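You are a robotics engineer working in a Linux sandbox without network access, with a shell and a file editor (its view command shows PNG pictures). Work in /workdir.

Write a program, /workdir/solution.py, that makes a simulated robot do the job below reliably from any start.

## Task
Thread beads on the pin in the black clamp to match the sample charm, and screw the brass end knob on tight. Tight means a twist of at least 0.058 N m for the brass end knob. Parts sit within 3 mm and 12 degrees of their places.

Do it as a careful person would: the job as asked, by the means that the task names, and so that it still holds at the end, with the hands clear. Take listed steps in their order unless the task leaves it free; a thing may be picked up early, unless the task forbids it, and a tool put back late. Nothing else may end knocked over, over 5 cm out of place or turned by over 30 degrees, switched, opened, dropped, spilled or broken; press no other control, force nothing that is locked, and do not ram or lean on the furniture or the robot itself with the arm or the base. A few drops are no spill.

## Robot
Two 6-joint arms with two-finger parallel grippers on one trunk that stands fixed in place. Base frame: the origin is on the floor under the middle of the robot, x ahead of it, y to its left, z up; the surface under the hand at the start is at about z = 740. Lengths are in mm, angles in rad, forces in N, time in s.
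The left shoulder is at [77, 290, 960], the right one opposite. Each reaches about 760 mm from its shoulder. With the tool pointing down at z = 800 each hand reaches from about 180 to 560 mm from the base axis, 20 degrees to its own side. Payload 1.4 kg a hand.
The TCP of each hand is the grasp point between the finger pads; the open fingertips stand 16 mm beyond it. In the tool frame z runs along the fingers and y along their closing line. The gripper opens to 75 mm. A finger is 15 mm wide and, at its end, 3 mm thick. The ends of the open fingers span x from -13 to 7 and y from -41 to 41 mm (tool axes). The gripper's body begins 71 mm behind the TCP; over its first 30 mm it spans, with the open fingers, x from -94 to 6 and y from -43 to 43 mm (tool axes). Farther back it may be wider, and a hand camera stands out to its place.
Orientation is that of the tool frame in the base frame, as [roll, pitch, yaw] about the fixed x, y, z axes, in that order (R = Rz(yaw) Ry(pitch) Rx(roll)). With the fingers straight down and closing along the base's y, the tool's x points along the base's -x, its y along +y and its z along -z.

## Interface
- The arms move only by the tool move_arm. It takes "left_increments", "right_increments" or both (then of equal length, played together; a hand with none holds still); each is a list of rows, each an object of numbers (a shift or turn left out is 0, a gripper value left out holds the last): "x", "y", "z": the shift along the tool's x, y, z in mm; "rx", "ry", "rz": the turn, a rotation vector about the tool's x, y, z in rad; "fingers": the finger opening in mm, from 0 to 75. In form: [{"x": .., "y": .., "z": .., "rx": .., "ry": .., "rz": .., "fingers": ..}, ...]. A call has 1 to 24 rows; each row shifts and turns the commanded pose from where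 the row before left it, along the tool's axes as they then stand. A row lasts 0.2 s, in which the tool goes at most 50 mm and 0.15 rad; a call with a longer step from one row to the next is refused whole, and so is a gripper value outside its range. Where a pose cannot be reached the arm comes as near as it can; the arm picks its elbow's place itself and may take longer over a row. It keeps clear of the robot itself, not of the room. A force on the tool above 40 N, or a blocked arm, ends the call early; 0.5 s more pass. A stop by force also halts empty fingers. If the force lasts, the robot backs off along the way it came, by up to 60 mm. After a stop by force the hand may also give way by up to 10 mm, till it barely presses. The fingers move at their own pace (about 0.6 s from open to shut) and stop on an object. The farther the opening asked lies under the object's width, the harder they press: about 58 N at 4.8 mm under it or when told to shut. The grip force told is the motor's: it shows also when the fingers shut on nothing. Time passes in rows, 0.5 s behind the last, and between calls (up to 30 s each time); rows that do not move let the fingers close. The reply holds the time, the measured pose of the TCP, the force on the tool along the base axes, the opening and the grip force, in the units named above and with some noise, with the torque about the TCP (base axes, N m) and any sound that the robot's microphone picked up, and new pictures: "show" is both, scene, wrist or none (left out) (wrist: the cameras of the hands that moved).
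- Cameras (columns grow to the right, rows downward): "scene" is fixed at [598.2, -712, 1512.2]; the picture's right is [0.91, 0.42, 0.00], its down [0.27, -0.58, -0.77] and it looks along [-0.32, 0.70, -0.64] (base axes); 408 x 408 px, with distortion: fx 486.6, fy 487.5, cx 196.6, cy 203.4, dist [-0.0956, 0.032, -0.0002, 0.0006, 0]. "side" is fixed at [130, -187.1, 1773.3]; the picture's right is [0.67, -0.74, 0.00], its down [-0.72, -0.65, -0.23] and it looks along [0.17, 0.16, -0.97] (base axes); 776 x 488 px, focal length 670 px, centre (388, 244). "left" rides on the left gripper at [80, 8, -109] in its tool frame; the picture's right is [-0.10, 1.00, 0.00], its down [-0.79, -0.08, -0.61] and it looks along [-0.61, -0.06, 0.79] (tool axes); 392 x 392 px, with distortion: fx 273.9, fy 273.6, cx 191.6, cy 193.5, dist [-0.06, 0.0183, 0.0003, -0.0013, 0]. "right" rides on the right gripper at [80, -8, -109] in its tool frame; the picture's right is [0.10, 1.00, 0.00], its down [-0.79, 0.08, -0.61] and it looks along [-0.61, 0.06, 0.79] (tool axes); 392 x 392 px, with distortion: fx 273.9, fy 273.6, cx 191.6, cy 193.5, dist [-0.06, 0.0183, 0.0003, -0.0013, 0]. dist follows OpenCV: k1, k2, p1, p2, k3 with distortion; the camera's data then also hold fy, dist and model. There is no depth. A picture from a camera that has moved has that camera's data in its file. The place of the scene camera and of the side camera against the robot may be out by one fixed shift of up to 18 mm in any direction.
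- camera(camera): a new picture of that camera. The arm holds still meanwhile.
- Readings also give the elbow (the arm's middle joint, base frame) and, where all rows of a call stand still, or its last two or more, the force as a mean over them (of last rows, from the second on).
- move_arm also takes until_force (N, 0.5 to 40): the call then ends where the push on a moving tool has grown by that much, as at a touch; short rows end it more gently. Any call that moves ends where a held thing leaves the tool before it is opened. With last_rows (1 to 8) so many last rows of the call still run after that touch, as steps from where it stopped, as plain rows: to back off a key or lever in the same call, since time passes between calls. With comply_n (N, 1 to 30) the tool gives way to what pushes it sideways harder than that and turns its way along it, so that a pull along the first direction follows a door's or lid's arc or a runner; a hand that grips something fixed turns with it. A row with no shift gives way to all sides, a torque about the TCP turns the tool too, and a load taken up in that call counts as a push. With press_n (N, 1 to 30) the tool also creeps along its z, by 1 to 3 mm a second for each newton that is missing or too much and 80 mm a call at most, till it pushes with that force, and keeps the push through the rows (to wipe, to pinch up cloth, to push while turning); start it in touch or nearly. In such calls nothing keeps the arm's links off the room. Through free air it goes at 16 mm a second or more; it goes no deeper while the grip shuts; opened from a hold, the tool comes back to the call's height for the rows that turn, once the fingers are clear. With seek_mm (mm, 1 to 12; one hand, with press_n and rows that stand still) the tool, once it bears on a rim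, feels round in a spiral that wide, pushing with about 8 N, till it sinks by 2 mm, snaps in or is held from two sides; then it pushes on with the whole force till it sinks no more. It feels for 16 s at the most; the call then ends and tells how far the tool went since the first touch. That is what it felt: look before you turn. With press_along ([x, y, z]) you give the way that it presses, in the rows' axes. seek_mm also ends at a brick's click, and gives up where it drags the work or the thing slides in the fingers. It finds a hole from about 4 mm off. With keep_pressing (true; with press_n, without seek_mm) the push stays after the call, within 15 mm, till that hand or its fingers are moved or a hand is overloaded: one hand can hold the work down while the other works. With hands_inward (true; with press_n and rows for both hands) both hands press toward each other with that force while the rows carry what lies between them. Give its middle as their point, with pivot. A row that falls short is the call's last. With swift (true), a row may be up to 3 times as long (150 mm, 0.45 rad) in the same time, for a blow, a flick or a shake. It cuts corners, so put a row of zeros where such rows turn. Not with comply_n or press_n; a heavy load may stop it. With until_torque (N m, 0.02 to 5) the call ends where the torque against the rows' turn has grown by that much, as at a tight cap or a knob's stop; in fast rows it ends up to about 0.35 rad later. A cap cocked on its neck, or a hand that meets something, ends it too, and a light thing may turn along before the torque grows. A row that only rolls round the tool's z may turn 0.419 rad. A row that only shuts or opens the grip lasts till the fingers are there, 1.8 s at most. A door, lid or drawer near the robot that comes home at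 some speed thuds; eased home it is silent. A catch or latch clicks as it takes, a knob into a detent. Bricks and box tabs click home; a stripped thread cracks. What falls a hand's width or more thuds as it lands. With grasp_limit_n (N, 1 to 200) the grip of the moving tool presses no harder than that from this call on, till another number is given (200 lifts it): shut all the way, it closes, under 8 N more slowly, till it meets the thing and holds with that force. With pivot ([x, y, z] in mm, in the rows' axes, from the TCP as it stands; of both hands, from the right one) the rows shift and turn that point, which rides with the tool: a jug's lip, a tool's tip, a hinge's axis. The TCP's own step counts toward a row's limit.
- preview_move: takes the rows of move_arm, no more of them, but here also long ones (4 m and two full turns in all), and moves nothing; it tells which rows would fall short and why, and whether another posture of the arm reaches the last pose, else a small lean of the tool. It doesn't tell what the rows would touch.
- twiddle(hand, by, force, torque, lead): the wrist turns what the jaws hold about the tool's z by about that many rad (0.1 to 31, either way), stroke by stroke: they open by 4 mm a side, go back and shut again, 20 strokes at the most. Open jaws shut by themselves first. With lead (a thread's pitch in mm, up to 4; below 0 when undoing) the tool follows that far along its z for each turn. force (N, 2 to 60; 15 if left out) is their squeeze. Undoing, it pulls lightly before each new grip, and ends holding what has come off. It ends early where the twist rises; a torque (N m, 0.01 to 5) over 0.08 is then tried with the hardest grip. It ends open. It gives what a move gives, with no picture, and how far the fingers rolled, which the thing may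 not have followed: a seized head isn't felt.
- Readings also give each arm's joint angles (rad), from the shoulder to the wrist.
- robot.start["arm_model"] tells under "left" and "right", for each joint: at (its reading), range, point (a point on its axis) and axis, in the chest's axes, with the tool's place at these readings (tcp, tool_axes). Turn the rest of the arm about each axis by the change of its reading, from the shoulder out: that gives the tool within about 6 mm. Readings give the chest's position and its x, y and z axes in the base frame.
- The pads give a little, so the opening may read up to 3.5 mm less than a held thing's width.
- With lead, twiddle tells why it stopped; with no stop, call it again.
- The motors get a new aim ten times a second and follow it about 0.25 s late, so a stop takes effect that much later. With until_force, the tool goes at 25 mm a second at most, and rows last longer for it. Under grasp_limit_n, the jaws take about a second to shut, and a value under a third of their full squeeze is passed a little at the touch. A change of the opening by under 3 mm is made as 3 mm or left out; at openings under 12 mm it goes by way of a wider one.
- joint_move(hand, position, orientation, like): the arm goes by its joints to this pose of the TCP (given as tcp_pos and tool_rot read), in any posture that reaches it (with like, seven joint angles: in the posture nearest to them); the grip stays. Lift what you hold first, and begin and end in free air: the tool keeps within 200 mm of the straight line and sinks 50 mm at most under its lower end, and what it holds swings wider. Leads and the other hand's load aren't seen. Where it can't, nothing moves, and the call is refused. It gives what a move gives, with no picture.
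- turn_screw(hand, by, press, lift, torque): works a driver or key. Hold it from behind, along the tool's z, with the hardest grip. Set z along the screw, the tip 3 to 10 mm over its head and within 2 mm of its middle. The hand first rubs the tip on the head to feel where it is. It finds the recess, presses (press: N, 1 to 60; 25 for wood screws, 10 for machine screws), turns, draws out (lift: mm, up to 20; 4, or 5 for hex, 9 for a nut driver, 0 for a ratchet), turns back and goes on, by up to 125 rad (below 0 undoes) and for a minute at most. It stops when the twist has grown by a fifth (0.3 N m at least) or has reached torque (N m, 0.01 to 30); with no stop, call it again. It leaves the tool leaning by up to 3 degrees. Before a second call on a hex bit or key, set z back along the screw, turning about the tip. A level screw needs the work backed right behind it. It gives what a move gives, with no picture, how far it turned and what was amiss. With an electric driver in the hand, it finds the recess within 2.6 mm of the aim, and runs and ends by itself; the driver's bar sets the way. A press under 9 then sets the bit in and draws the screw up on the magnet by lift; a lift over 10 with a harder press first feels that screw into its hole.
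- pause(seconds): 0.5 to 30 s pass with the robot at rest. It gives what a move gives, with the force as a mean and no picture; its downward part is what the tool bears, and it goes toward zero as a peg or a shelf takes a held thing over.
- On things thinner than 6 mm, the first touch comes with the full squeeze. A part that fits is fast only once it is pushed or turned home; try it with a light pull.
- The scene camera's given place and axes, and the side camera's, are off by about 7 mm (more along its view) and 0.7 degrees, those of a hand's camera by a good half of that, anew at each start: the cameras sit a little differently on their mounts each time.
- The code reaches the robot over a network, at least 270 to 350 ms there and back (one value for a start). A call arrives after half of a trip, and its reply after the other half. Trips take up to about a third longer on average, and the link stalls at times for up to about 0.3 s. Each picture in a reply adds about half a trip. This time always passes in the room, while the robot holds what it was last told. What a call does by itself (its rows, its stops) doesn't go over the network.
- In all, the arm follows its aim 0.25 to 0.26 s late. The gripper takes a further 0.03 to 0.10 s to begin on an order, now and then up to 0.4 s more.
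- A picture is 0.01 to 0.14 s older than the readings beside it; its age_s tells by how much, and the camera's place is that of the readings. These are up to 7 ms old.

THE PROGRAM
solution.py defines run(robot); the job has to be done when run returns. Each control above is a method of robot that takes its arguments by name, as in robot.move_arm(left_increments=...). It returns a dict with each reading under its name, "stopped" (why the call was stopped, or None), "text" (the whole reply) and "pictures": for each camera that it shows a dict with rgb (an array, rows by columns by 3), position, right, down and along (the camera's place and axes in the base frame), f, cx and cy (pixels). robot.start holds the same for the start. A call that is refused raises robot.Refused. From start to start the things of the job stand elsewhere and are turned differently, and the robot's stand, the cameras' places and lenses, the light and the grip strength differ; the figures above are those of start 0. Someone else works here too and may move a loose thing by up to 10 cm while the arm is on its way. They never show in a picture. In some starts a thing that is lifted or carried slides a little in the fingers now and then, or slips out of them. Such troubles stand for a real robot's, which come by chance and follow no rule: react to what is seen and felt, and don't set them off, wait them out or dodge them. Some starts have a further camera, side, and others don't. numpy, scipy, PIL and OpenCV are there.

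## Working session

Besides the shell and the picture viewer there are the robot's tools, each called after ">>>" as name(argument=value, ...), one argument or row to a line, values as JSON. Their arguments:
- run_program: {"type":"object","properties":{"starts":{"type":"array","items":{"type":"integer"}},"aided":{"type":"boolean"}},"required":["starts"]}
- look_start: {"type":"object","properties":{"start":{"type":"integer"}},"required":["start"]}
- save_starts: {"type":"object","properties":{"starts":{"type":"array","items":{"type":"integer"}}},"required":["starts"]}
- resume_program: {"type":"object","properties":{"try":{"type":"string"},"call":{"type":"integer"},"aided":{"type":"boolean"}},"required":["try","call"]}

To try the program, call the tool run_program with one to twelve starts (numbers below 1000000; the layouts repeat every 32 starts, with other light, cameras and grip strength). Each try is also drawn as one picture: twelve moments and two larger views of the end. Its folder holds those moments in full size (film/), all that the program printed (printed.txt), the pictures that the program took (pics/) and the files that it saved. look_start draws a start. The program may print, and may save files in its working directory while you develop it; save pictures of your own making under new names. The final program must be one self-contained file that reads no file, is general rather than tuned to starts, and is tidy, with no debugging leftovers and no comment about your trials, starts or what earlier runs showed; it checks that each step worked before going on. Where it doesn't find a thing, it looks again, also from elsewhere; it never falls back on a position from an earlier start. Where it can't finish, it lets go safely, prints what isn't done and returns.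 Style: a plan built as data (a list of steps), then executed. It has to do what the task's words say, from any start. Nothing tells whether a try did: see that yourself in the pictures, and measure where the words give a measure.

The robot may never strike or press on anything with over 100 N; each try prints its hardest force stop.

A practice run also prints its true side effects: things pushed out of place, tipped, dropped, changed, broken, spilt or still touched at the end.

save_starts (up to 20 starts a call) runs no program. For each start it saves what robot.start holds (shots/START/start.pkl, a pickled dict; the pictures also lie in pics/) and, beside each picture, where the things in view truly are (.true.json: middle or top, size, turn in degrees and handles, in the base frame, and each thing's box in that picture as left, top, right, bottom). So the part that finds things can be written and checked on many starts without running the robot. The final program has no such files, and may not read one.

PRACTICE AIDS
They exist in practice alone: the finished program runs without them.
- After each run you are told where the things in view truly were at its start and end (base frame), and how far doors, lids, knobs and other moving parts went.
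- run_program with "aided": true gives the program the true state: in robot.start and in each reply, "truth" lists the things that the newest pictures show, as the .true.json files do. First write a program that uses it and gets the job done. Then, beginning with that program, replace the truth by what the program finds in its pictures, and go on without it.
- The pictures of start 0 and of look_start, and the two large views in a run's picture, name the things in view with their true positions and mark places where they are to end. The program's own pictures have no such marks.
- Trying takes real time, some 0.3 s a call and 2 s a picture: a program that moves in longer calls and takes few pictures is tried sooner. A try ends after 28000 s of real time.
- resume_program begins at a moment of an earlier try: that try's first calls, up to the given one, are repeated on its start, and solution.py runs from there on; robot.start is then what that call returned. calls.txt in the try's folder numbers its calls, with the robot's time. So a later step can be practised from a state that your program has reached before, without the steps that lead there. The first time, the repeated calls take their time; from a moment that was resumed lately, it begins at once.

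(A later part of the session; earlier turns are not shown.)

```bash
cd /workdir; cat src/d_view.py src/e_world.py
```

```text
# ---------------------------------------------------------------- pictures

COLOURS = ("red", "teal", "blue", "gold", "cream")


def through_lens(lens, local):
    """Pixels of points given in a camera's axes."""
    depth = np.maximum(local[..., 2], 1.0)
    x, y = np.clip(local[..., 0] / depth, -2, 2), np.clip(local[..., 1] / depth, -2, 2)
    k1, k2, p1, p2, k3 = lens.get("dist", np.zeros(5))
    r = x * x + y * y
    gain = 1 + r * (k1 + r * (k2 + r * k3))
    return np.stack([lens["cx"] + lens["f"] * (x * gain + 2 * p1 * x * y + p2 * (r + 2 * x * x)),
                     lens["cy"] + lens.get("fy", lens["f"]) * (y * gain + p1 * (r + 2 * y * y) + 2 * p2 * x * y)], -1)


def sample(image, pixels, outside=None):
    """An image's values at pixels, between grid points too."""
    if image.ndim == 3:
        return np.stack([sample(image[..., k], pixels, outside) for k in range(image.shape[2])], -1)
    edge = {"mode": "nearest"} if outside is None else {"cval": outside}
    return map_coordinates(image, [pixels[..., 1], pixels[..., 0]], order=1, output=np.float32, **edge)


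def fill_hull(image, pixels, value):
    hull = cv2.convexHull(np.round(pixels * 8).astype(np.int32))
    cv2.fillConvexPoly(image, hull, value, shift=3)


def disc(radius):
    return cv2.getStructuringElement(cv2.MORPH_ELLIPSE, (2 * radius + 1, 2 * radius + 1))


def grown(mask, radius):
    return cv2.dilate(mask.astype(np.uint8), disc(radius)) > 0


def narrow(mask, width):
    """The bits of a mask that do not belong to a patch as wide as this."""
    return mask & ~grown(cv2.morphologyEx(mask.astype(np.uint8), cv2.MORPH_OPEN, np.ones((width, width), np.uint8)), 6)


@dataclass(eq=False)
class Blob:
    """A patch of one colour that may be a part."""
    view: "View"
    colour: str
    pixel: np.ndarray
    hull: np.ndarray
    on_board: bool
    yellowness: float

    @property
    def height(self):
        return (BOARD if self.on_board else TABLE) + 9

    @cached_property
    def bearing(self):
        return self.view.bearings(self.pixel[None])[0]

    def place(self):
        return self.view.on_level(self.pixel[None], self.height)[0]

    def size(self):
        """The diameter, in mm, of a disc that looks as large."""
        far = np.linalg.norm(self.place() - self.view.camera()[0])
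        return 2 * np.sqrt(cv2.contourArea(self.hull) / np.pi * self.bearing[2] ** 3) * far / self.view.lens["f"]


class View:
    """A hand camera's picture. Colours are log ratios to the table's, which shade does not change."""

    def __init__(self, arm, picture):
        self.arm, self.lens, self.opening = arm, picture, arm.opening
        self.rgb = np.asarray(picture["rgb"], np.float32)
        given = np.column_stack([picture[k] for k in ("right", "down", "along")])
        axes = Rotation.from_matrix(given).as_matrix() @ arm.camera_axes.T
        self.joints = inverse(arm.side, picture["position"] - axes @ arm.camera_place, axes) + arm.play

    def camera(self):
        return self.arm.camera(self.joints)

    def project(self, points):
        place, axes = self.camera()
        return through_lens(self.lens, (points - place) @ axes)

    def bearings(self, pixels):
        """Unit directions of pixels, in the camera's axes."""
        lens = self.lens
        matrix = np.array([[lens["f"], 0, lens["cx"]], [0, lens.get("fy", lens["f"]), lens["cy"]], [0, 0, 1]])
        flat = cv2.undistortPoints(np.asarray(pixels, float).reshape(-1, 1, 2), matrix,
                                   np.array(lens.get("dist", np.zeros(5)), float))[:, 0]
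        return unit(np.column_stack([flat, np.ones(len(flat))]))

    def rays(self, pixels):
        return self.bearings(pixels) @ self.camera()[1].T

    def on_level(self, pixels, height):
        """Where pixels' rays meet a level plane."""
        place, rays = self.camera()[0], self.rays(pixels)
        return place + rays * ((height - place[2]) / np.minimum(rays[:, 2], -0.02))[:, None]

    def hand_mask(self, margin, other=None):
        """Pixels that the camera's own hand covers, or nearly; or the other arm's, as it stands now."""
        mask = np.zeros(self.rgb.shape[:2], np.uint8)
        place, axes = other.pose() if other else self.arm.pose(self.joints)
        for piece in hand_pieces(round((other or self).opening))[:5]:
            between = piece[:, None] + np.linspace(0, 1, 4)[:, None, None, None] * (piece - piece[:, None])
            fill_hull(mask, self.project(place + between.reshape(-1, 3) @ axes.T), 1)
        return grown(mask, margin)

    @cached_property
    def free(self):
        return ~self.hand_mask(4)

    @cached_property
    def open(self):
        return ~self.hand_mask(1)

    @cached_property
    def slopes(self):
        """Slopes along columns and rows of the brightness and of two colour differences, over the brightness."""
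        smooth = cv2.GaussianBlur(self.rgb, (0, 0), 0.7)
        planes = smooth @ np.array([[0.33, 1.5, 0], [0.34, -1.5, -1.5], [0.33, 0, 1.5]], np.float32)
        bright = cv2.GaussianBlur(planes[..., 0], (0, 0), 5)[..., None] + 25
        return np.dstack(np.gradient(planes, axis=(1, 0))) / bright

    @cached_property
    def light(self):
        return cv2.GaussianBlur(self.rgb, (0, 0), 0.7).max(2)

    @cached_property
    def raw_tint(self):
        logs = np.log(cv2.GaussianBlur(self.rgb, (0, 0), 0.9) + 4)
        return logs[..., ::2] - logs[..., 1:2]

    @cached_property
    def tint(self):
        """How much redder, and how much bluer, than the table each pixel is."""
        red, blue = np.moveaxis(self.raw_tint - self.arm.table_tint, -1, 0)
        lost_green = np.where(self.rgb[..., 1] > 246, blue.clip(0), 0)      # green is the first to burn out
        return red - lost_green, blue - lost_green

    @cached_property
    def tones(self):
        """How much each pixel looks like each bead colour; cream and the table in deep shade differ only by degrees."""
        red, blue = self.tint
        cream = np.interp(red, (0.02, 0.14, 0.23, 0.3), (0, 1, 1, 0)) * (np.abs(blue) < 0.2)
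        return {**self.masks, "cream": np.maximum(cream, self.white_specks)}

    @cached_property
    def white_specks(self):
        return narrow(self.rgb[..., :2].min(2) > 249, 45)

    @cached_property
    def masks(self):
        """Which pixels have which colour."""
        red, blue = self.tint
        table = (red > -0.12) & (red < 0.05) & (np.abs(blue) < 0.16) & (self.light > 35) & self.free
        bright = np.median(self.light[table]) if table.any() else 150.0
        lit = self.light > 0.14 * bright
        masks = {"red": (red > 0.58) & (blue > -0.3),
                 "teal": (red < -0.2) & (blue < 0.3),
                 "blue": (blue > 0.3) & (red < 0.1) & (blue > 0.3 + red),
                 "gold": (blue < -0.2) & (blue < -0.08 - 1.25 * red),
                 "cream": (red > 0.055) & (red < 0.22) & (blue > -0.14) & (blue < 0.13) & (self.light > 0.3 * bright),
                 "board": (red > 0.22) & (red < 0.58) & (blue < 0.05) & (blue > -0.08 - 1.25 * red)}
        masks = {name: mask & lit for name, mask in masks.items()}
        masks["cream"] |= self.white_specks
        masks["gold"] |= narrow(masks["board"], 17) & grown(masks["gold"], 2)
        return {**masks, "table": table, "black": (self.light < 0.42 * bright) & (red > -0.02) & (red < 0.2) & (blue > 0)}

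    @cached_property
    def blobs(self):
        """The bead-sized patches of colour that lie whole on the table or a board."""
        found = []
        for colour in COLOURS:
            mask = self.masks[colour].astype(np.uint8)
            if colour in ("gold", "cream"):
                mask = cv2.morphologyEx(cv2.morphologyEx(mask, cv2.MORPH_CLOSE, disc(2)), cv2.MORPH_OPEN, disc(2))
            for contour in cv2.findContours(mask, cv2.RETR_EXTERNAL, cv2.CHAIN_APPROX_SIMPLE)[0]:
                blob = self.blob(colour, cv2.convexHull(contour)) if 20 < cv2.contourArea(contour) < 4000 else None
                if blob and 9 < blob.size() < 30 and in_work_area(blob.place()):
                    found.append(blob)
        return found

    def blob(self, colour, hull):
        moments = cv2.moments(hull)
        inside = cv2.fillConvexPoly(np.zeros(self.light.shape, np.uint8), hull, 1)
        near = grown(inside, 3)
        ring = grown(inside, 6) & ~near & self.free
        length, width = sorted(cv2.minAreaRect(hull)[1], reverse=True)
        cut = near[[0, -1]].any() or near[:, [0, -1]].any() or not self.open[inside > 0].all()
        if cut or length > 2.1 * width + 2 or ring.sum() < 10:
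            return None
        table, board = self.masks["table"][ring].mean(), self.masks["board"][ring].mean()
        if table + board < 0.62:
            return None
        yellowness = self.arm.table_tint[1] - np.percentile(self.raw_tint[inside > 0, 1], 25)
        return Blob(self, colour, np.array([moments["m10"], moments["m01"]]) / moments["m00"], hull,
                    board > 0.55 * table, yellowness)


def in_work_area(points):
    return ((points[..., :2] > WORK_AREA[0]) & (points[..., :2] < WORK_AREA[1])).all(-1)


def table_tint(views):
    """The table's colour to this camera: the commonest in the middle of the work area."""
    grid = box(np.arange(280, 600, 8), np.arange(-220, 220, 8), [TABLE])
    tints = []
    for view in views:
        pixels = view.project(grid)
        seen = sample(view.free & (view.light > 50) & (view.light < 250), pixels, 0) > 0.9
        tints.append(sample(view.raw_tint, pixels[seen]))
    tints = np.vstack(tints)
    alike = np.abs(tints[:, 0] - np.percentile(tints[:, 0], 15)) < 0.045
    return np.median(tints[alike], axis=0)


# ---------------------------------------------------------------- learning the arms' errors

TIP_MARKS = np.array([[5.6, -39.0, 12.6], [5.6, 39.0, 12.6]])   # the open fingertips' ends, as seen
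ERROR_SPREAD = np.r_[deg([0.5, 0.6, 0.6, 2.5, 1.5, 2.0]), [12, 8, 8], deg([0.6] * 3), [4, 4, 4]]


def fingertips(views):
    """Pixels of the two open fingertips, from pictures in which only the fingers stand still."""
    arm = views[0].arm
    brightest = np.sort([view.rgb[..., 1] for view in views], axis=0)[-2]
    tips = []
    for column, row in through_lens(views[0].lens, (TIP_MARKS - arm.camera_place) @ arm.camera_axes).astype(int):
        patch = brightest[row - 24:row + 30, column - 30:column + 30]
        dark, light = np.percentile(patch, 3), np.percentile(patch, 65)
        cover = np.clip((light - patch) / (light - dark) * 1.6 - 0.3, 0, 1)
        _, labels = cv2.connectedComponents((cover > 0.5).astype(np.uint8))
        cover *= cv2.dilate((labels == np.bincount(labels[-1], cover[-1] > 0.5).argmax()).astype(np.uint8), disc(2))
        above = np.cumsum(cover.sum(1))
        cover *= np.clip((60 - above) / np.maximum(cover.sum(1), 1e-3) + 1, 0, 1)[:, None]
        rows, columns = np.indices(cover.shape)
        tips.append([column - 30 + np.average(columns, weights=cover), row - 24 + np.average(rows, weights=cover)])
    return np.array(tips)


def calibrate(arms, views, wanted, widths=(40, 30, 20, 14, 10, 7, 5)):
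    """Choose the arms' errors so that all pictures agree on where the parts and the fingertips are."""
    own = {arm: [view for view in views if view.arm is arm] for arm in arms}
    blobs = {arm: [blob for view in own[arm] for blob in view.blobs if wanted(blob)] for arm in arms}
    tips = {arm: fingertips([view for view in own[arm] if view.opening == WIDE]) for arm in arms}
    every = [blob for arm in arms for blob in blobs[arm]]
    pairs = np.array([(i, j) for (i, a), (j, b) in itertools.combinations(enumerate(every), 2)
                      if a.colour == b.colour and a.view is not b.view]).reshape(-1, 2)
    if len(pairs) < 20:
        raise Trouble("too few beads are in sight")
    joints = {arm: np.array([blob.view.joints for blob in blobs[arm]]).reshape(-1, 6) for arm in arms}
    bearings = {arm: np.array([blob.bearing for blob in blobs[arm]]).reshape(-1, 3) for arm in arms}
    heights = np.array([blob.height for blob in every])
    middle = {arm: inverse(arm.side, np.array([380, 150 * arm.side, 850]), aim(0, 0)) for arm in arms}

    def places(errors):
        starts, rays = [], []
        for arm, part in zip(arms, errors.reshape(len(arms), -1)):
            arm.errors = part
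            place, axes = arm.camera(joints[arm])
            starts.append(place)
            rays.append(np.einsum("nij,nj->ni", axes, bearings[arm]))
        starts, rays = np.vstack(starts), np.vstack(rays)
        far = (heights - starts[:, 2]) / rays[:, 2]
        return (starts + far[:, None] * rays)[:, :2], far / -rays[:, 2] / 450

    def misfit(errors, chosen, weights):
        spots = places(errors)[0]
        terms = [((spots[chosen[:, 0]] - spots[chosen[:, 1]]) * weights[:, None]).ravel()]
        for arm in arms:
            place, axes = arm.mount()
            terms += [arm.errors / ERROR_SPREAD,
                      (arm.pose(middle[arm])[0] - forward(arm.side, middle[arm])[0]) / 5,
                      (through_lens(own[arm][0].lens, (TIP_MARKS - place) @ axes) - tips[arm]).ravel() / 0.4]
        return np.concatenate(terms)

    errors = np.concatenate([arm.errors for arm in arms])
    for width in widths:
        spots, blur = places(errors)
        apart = np.linalg.norm(spots[pairs[:, 0]] - spots[pairs[:, 1]], axis=1)
        scatter = np.hypot(blur[pairs[:, 0]], blur[pairs[:, 1]])
        kept = apart < 3 * width
        weights = 1 / (1 + (apart / width) ** 2) / np.hypot(scatter, width / 4) / 2
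        errors = least_squares(misfit, errors, args=(pairs[kept], weights[kept]), max_nfev=2,
                               x_scale=np.tile(ERROR_SPREAD, len(arms))).x
    places(errors)


# ---------------------------------------------------------------- where things are

BOARD_HALF = np.array([52.0, 76.0])
PEGS = box((-24, 24), (-48, 0, 48), [0])[:, :2]
CLAMP = ((box((-18, 18), np.linspace(-24, 24, 7), [6]), 6), (box((-9, 0, 9), (-24, 24), [6]), 6),     # balls that fill it
         (box((-7, 7), (-14, 0, 14), [24]), 12), (box([0], (-41, 41), [1]), 5))
LEEWAY = 20.0                           # room round a travelling arm
SIGHT_LINE = turn(1, deg(-23)) @ UP     # in tool axes, from the camera past the fingertips


@dataclass(eq=False)
class Part:
    """A loose bead or the knob."""
    colour: str
    middle: np.ndarray
    size: float = 0.0            # as it looks from afar
    yellowness: float = 0.0
    shape: Shape = None          # known once it has been seen from close by
    axes: np.ndarray = None      # the third runs along the hole

    @property
    def is_upright(self):
        return self.axes[2, 2] > 0.999


def upright(spots, heights):
    """Points at each of the heights over each spot."""
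    spots = np.asarray(spots, float)[..., None, :2]
    return np.concatenate(np.broadcast_arrays(spots[..., :1], spots[..., 1:], np.reshape(heights, (-1, 1))), -1)


def votes(views, images, points):
< truncated lines 325-328 >
...els = view.project(points)
        seen = sample(view.free, pixels, 0)
        total = total + (sample(image, pixels, 0) * seen).sum(-1)
        count = count + seen.sum(-1)
    return total / (count + points.shape[-2])


def best_column(views, signs, around=None):
    """The spot that the views agree on best, and how well. A sign is an image per view and the heights at which it shows."""
    spot = WORK_AREA.mean(0) if around is None else around
    spans = [(np.ptp(WORK_AREA, axis=0) / 2, 5.0)] if around is None else []
    for span, step in spans + [((8, 8), 1.0)]:
        spots = spot + box(np.arange(-span[0], span[0], step), np.arange(-span[1], span[1], step), [0])[:, :2]
        score = 1.0
        for images, heights in signs:
            blurred = [cv2.GaussianBlur(image.astype(np.float32), (0, 0), 1 + 0.3 * step) for image in images]
            score = score * votes(views, blurred, upright(spots, heights))
        spot = spots[score.argmax()]
    return spot, score.max()


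def thin_lines(view):
    """Where a picture shows a thin line that is darker than both its sides."""
    logs = np.log(cv2.GaussianBlur(view.rgb[..., 2], (0, 0), 0.7) + 10)
    return np.clip(cv2.morphologyEx(logs, cv2.MORPH_BLACKHAT, disc(4)) / 0.5, 0, 1)


def bead_colours(view):
    """Where a picture shows bead colours in patches as wide as a bead."""
    mask = narrow(np.any([view.masks[colour] for colour in COLOURS], axis=0), 31).astype(np.uint8)
    return cv2.morphologyEx(cv2.morphologyEx(mask, cv2.MORPH_CLOSE, disc(2)), cv2.MORPH_OPEN, disc(3))


@lru_cache(None)
def hand_faces(opening):
    return [np.unique(ConvexHull(piece).equations.round(4), axis=0) for piece in hand_pieces(opening)]


@lru_cache(None)
def hand_points(opening):
    """Points that fill the hand, in tool axes."""
    grid = box(np.arange(-110, 111, 22), np.arange(-55, 56, 22), np.arange(-183, 20, 22))
    outside = np.min([(grid @ faces[:, :3].T + faces[:, 3]).max(1) for faces in hand_faces(opening)], axis=0)
    return np.vstack([grid[(outside < 6) & (outside > -20)], *hand_pieces(opening)[:2]])


class World:
    """What stands on the table, and how far an arm keeps from it."""

    def __init__(self, arms):
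        self.arms = arms
        self.pin = self.sample = None
        self.stack_top = COLLAR
        self.boards, self.parts = [], []
        self.bare_spots = np.zeros((0, 2))

    def other(self, arm):
        return self.arms[arm is self.arms[0]]

    def find_fixtures(self, views):
        black = [cv2.dilate((view.masks["black"] & view.free).astype(np.uint8), disc(4)) for view in views]
        self.pin, pin_score = best_column(views, [([thin_lines(view) for view in views], np.linspace(COLLAR + 15, PIN_TIP - 8, 5)),
                                                  (black, [TABLE + 18])], self.pin)
        self.sample, sample_score = best_column(views, [([bead_colours(view) for view in views],
                                                         np.linspace(COLLAR, PIN_TIP - 20, 5))], self.sample)
        if pin_score < 0.12:
            raise Trouble("the pin in its clamp is not in sight")
        if sample_score < 0.3:
            raise Trouble("the sample charm is not in sight")

    def find_boards(self, views):
        step = 2.0
        xs, ys = (np.arange(*span, step) for span in WORK_AREA.T)
        cells = box(xs, ys, [BOARD])[:, None]
        wood = votes(views, [view.masks["board"] for view in views], cells)
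        table = votes(views, [view.masks["table"] for view in views], cells)
        mask = ((wood > 0.15) & (wood > table)).reshape(len(xs), len(ys)).astype(np.uint8)
        mask = cv2.morphologyEx(cv2.morphologyEx(mask, cv2.MORPH_CLOSE, disc(3)), cv2.MORPH_OPEN, disc(3))
        self.boards = []
        for contour in cv2.findContours(mask, cv2.RETR_EXTERNAL, cv2.CHAIN_APPROX_SIMPLE)[0]:
            corners = cv2.boxPoints(cv2.minAreaRect(contour))[:, ::-1] * step + WORK_AREA[0]
            short, long = sorted(np.diff(corners[:3], axis=0), key=np.linalg.norm)
            if np.abs(np.linalg.norm([short, long], axis=1) - 2 * BOARD_HALF).max() < 25:
                self.boards.append((corners.mean(0), unit(np.array([short, long]))))

    def find_bare_spots(self, views):
        """Places in the middle of the table that have nothing round them."""
        spots = box(np.arange(270, 571, 30), np.arange(-270, 271, 30), [TABLE])
        rings = spots[:, None] + np.vstack([radius * turn(2, deg(np.arange(0, 360, 30)))[:, :, 0] for radius in (12, 36)])
        bare = votes(views, [view.masks["table"] for view in views], rings) > 0.5
        self.bare_spots = spots[bare & (self.floor(rings, 5) == TABLE).all(1), :2]

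    def free_spots(self, without):
        """The bare spots with the most room round them, now that parts may have come or gone."""
        things = [(self.pin, 60), (self.sample, 50)] + [(part.middle[:2], 10) for part in self.parts if part is not without]
        room = np.min([np.linalg.norm(self.bare_spots - place, axis=1) - radius for place, radius in things], axis=0)
        return self.bare_spots[room > min(45, 0.8 * room.max(initial=0))]

    def floor(self, points, margin=0.0):
        """The height of the table or the board under points; above everything while nothing is known."""
        height = np.full(points.shape[:-1], TABLE if self.pin is not None else SAMPLE_TOP + 25)
        for middle, axes in self.boards:
            height[(np.abs((points[..., :2] - middle) @ axes.T) < BOARD_HALF + margin).all(-1)] = BOARD
        return height

    def is_loose(self, blob):
        """Whether a blob is neither a bit of the clamp nor of a charm."""
        place, camera = blob.place(), blob.view.camera()[0]
        if (np.abs(place[:2] - self.pin) < (26, 56)).all() or np.linalg.norm(place[:2] - self.sample) < 36:
            return False
        columns = np.vstack([upright(self.sample, np.arange(TABLE + 15, SAMPLE_TOP, 6)),
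                             upright(self.pin, np.arange(COLLAR, self.stack_top, 6))])
        return np.linalg.norm(np.cross(columns - camera, unit(place - camera)), axis=1).min() > 17

    def find_parts(self, views):
        """Gather the blobs that several views agree on, and note those that are not known yet."""
        blobs = [blob for view in views for blob in view.blobs if self.is_loose(blob)]
        places = np.array([blob.place() for blob in blobs]).reshape(-1, 3)
        colours = np.array([blob.colour for blob in blobs])
        apart = np.linalg.norm(places[:, None, :2] - places[:, :2], axis=-1)
        alike, left = (apart < 10) & (colours[:, None] == colours), np.ones(len(blobs), bool)
        while (alike & left)[left].sum(1).max(initial=0) >= 2:
            first = ((alike & left).sum(1) * left).argmax()
            group = np.flatnonzero(alike[first] & left)
            new = Part(colours[first], np.median(places[group], axis=0), np.median([blobs[i].size() for i in group]),
                       np.median([blobs[i].yellowness for i in group]))
            if not any(part.colour == new.colour and np.linalg.norm(part.middle - new.middle) < 14 for part in self.parts):
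                self.parts.append(new)
            left &= ~(apart[first] < np.where(colours == colours[first], 24, 14))

    def obstacles(self, arm, without):
        """Balls (x, y, z, radius) that cover the things, with the room that each needs."""
        groups = [(box([BEAM_FRONT - 12], np.arange(-400, 401, 20), [BEAM_TOP - 12]), 20)]
        if self.pin is not None:
            groups += [(np.r_[self.pin, TABLE] + places, radius) for places, radius in CLAMP]
            groups += [(upright(self.sample, np.linspace(TABLE + 20, SAMPLE_TOP - 9, 12)), 16),
                       (upright(self.sample + 22 * turn(2, deg(np.arange(0, 360, 45)))[:, :2, 0], [TABLE + 10]), 20)]
            if "pin" not in without:
                groups += [(upright(self.pin, np.arange(self.stack_top - 8, COLLAR - 8, -12)), 15),
                           (upright(self.pin, np.arange(PIN_TIP - 1, self.stack_top, -8)), 7)]
        groups += [(part.middle, 12) for part in self.parts if part not in without]
        groups += [(upright(middle + PEGS @ axes, [BOARD + 3]), 6) for middle, axes in self.boards]
        other = self.other(arm)
        place, axes = other.pose()
        links = chain(other.side, other.joints)[0]
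        groups += [(np.linspace(*links[2:4], 5), 74), (links[5], 55),
                   (place + hand_points(round(other.opening)) @ axes.T - 10 * UP, 22)]
        return np.vstack([np.pad(np.reshape(points, (-1, 3)), ((0, 0), (0, 1)), constant_values=radius)
                          for points, radius in groups])

    def clearance(self, arm, joints, opening=None, without=(), graze=False):
        """The room to spare round the arm at each row of joint readings; below zero it is too near something.

        With graze, fingertips that just clear the ground count as clear.
        """
        opening = round(arm.opening if opening is None else opening)
        balls = self.obstacles(arm, without)
        links, tcp, axes = chain(arm.side, joints + sag(joints) + arm.errors[:6])
        tcp = tcp + arm.errors[6:9]
        local = (balls[:, :3] - tcp[:, None]) @ axes
        room = [((local @ faces[:, :3].T + faces[:, 3]).max(-1) - balls[:, 3]).min(-1) for faces in hand_faces(opening)]
        for point, radius in [*((point, 50) for point in np.linspace(*links[2:4], 5)[1:]), (links[5], 40)]:
            apart = np.linalg.norm(balls[:, :3] - (point + arm.errors[6:9])[:, None], axis=-1)
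            room.append((apart - balls[:, 3]).min(-1) - radius)
        corners = np.vstack(hand_pieces(opening))
        points = tcp[:, None] + corners @ axes.swapaxes(1, 2)
        ground = np.maximum((points[..., 0] < BEAM_FRONT + 5) * (BEAM_TOP + 5), self.floor(points, 4))
        over = points[..., 2] - ground - np.where(corners[:, 2] > 0, 0, 4)
        room.append(np.where(graze & (corners[:, 2] > 0) & (over > 0.5), np.inf, over).min(-1))
        return np.min(room, axis=0)

    def route(self, arm, goal, without=()):
        """Joint waypoints from where the arm is to goal that keep clear of everything."""
        pair = np.array([arm.joints, goal])
        ends, slack = arm.pose(pair)[0], np.minimum(self.clearance(arm, pair, without=without), 7) - 2
        random = np.random.default_rng(0)

        def is_clear(start, end, growth):
            """Whether the joints can go straight; the room asked grows with the distance from the route's ends."""
            far = np.linalg.norm(np.diff(forward(arm.side, np.linspace(start, end, 5))[0], axis=0), axis=1).sum()
            path = np.linspace(start, end, int(far / 10 + np.abs(end - start).max() / 0.08) + 2)
            away = np.linalg.norm(arm.pose(path)[0][:, None] - ends, axis=-1)
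            needed = np.minimum((slack + growth * away).min(1), LEEWAY)
            return all((self.clearance(arm, path[some], without=without) >= needed[some]).all()
                       for some in (slice(0, None, 5), slice(None)))

        def exits(joints, growth, count):
            place, axes = arm.pose(joints)
            ways = np.array([UP, UP, -axes[:, 2], -axes[:, 2] * (1, 1, 0)])[np.arange(count) % 4]
            shifts = unit(random.normal(size=(count, 3)) * random.uniform(0.05, 0.9, (count, 1)) + ways)
            tips = np.outer(random.normal(0.1, 0.2, count), np.cross(place - shoulder(arm.side), UP) / 450)
            vias = arm.solve(place + shifts * random.uniform(20, 230, (count, 1)), Rotation.from_rotvec(tips).as_matrix() @ axes)
            vias = vias[joint_room(vias) > 0.05]
            vias = vias[self.clearance(arm, vias, without=without) > LEEWAY] if len(vias) else vias
            return [joints] + [via for via in vias if is_clear(joints, via, growth)]

        if is_clear(*pair, 0.2):
            return pair[1:]
        for growth, count in ((0.2, 70), (0.07, 250)):
            paths = [np.array([pair[0], out, back, pair[1]])
                     for out, back in itertools.product(*(exits(joints, growth, count) for joints in pair))]
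            paths.sort(key=lambda path: np.linalg.norm(np.diff(path, axis=0) * (4, 4, 3, 2, 2, 1), axis=1).sum())
            for path in paths[:60] + paths[60::max(1, len(paths) // 150)]:
                if is_clear(path[1], path[2], growth):
                    return np.array([b for a, b in itertools.pairwise(path) if np.any(a != b)])
        raise Trouble(f"the {arm.name} arm has no clear way")

    def in_sight(self, arm, joints, target):
        """For rows of joint readings: whether nothing stands between the camera and target."""
        balls = self.obstacles(arm, ())
        balls = balls[np.linalg.norm(balls[:, :3] - target, axis=1) > balls[:, 3] + 14] + (0, 0, 0, 4)
        line = target + np.linspace(0.06, 1, 20)[:, None, None] * (arm.camera(joints)[0] - target)
        return (np.linalg.norm(line[..., None, :] - balls[:, :3], axis=-1) > balls[:, 3]).all((0, 2))

    def viewpoints(self, arm, target, yaw, pitch, distance, aside=0.0, latitude=deg(75)):
        """Yields joint readings for a look at target and how far they are from the wish, the nearest first.

        aside rolls the hand out of the level; latitude is how far the yaw may differ.
        """
        changes = box(np.linspace(-latitude, latitude, 13), deg(np.arange(-30, 61, 6)), np.arange(0, 260, 20))
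        cost = np.linalg.norm(changes / (latitude / 3, deg(15), 50), axis=1)
        yaws, pitches, distances = (changes + (yaw, pitch, distance)).T
        axes = aim(yaws, pitches) @ turn(0, aside)
        held = arm.mount()[0] * (1, 0, 1) + np.outer(distances, SIGHT_LINE)
        options = arm.solve(target - np.einsum("nij,nj->ni", axes, held), axes)
        if self.sample is not None and target[2] > COLLAR and np.linalg.norm(target[:2] - self.sample) > 30:
            behind = (self.sample - target[:2]) @ turn(2, yaws)[:, :2, :2]
            cost = cost + 2 * ((behind[:, 0] > 0) & (np.abs(behind[:, 1]) < 40))
        order = np.argsort(cost)
        order = order[joint_room(options[order]) > deg(3)]
        for first in range(0, len(order), 100):
            some = order[first:first + 100]
            good = (self.clearance(arm, options[some]) > LEEWAY - 2) & self.in_sight(arm, options[some], target)
            if good.any():
                yield options[some[good][0]], cost[some[good][0]]

    def route_to_view(self, arm, *wish, **options):
        """Joint waypoints to the best of the viewpoints that the arm can get to."""
        for joints, _ in itertools.islice(self.viewpoints(arm, *wish, **options), 5):
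            with suppress(Trouble):
                return self.route(arm, joints)
        raise Trouble(f"the {arm.name} hand finds no place to look from")


def heading(arm, point):
    """The yaw of the line from the arm's shoulder to point."""
    return np.arctan2(point[1] - shoulder(arm.side)[1], point[0] - shoulder(arm.side)[0])
```

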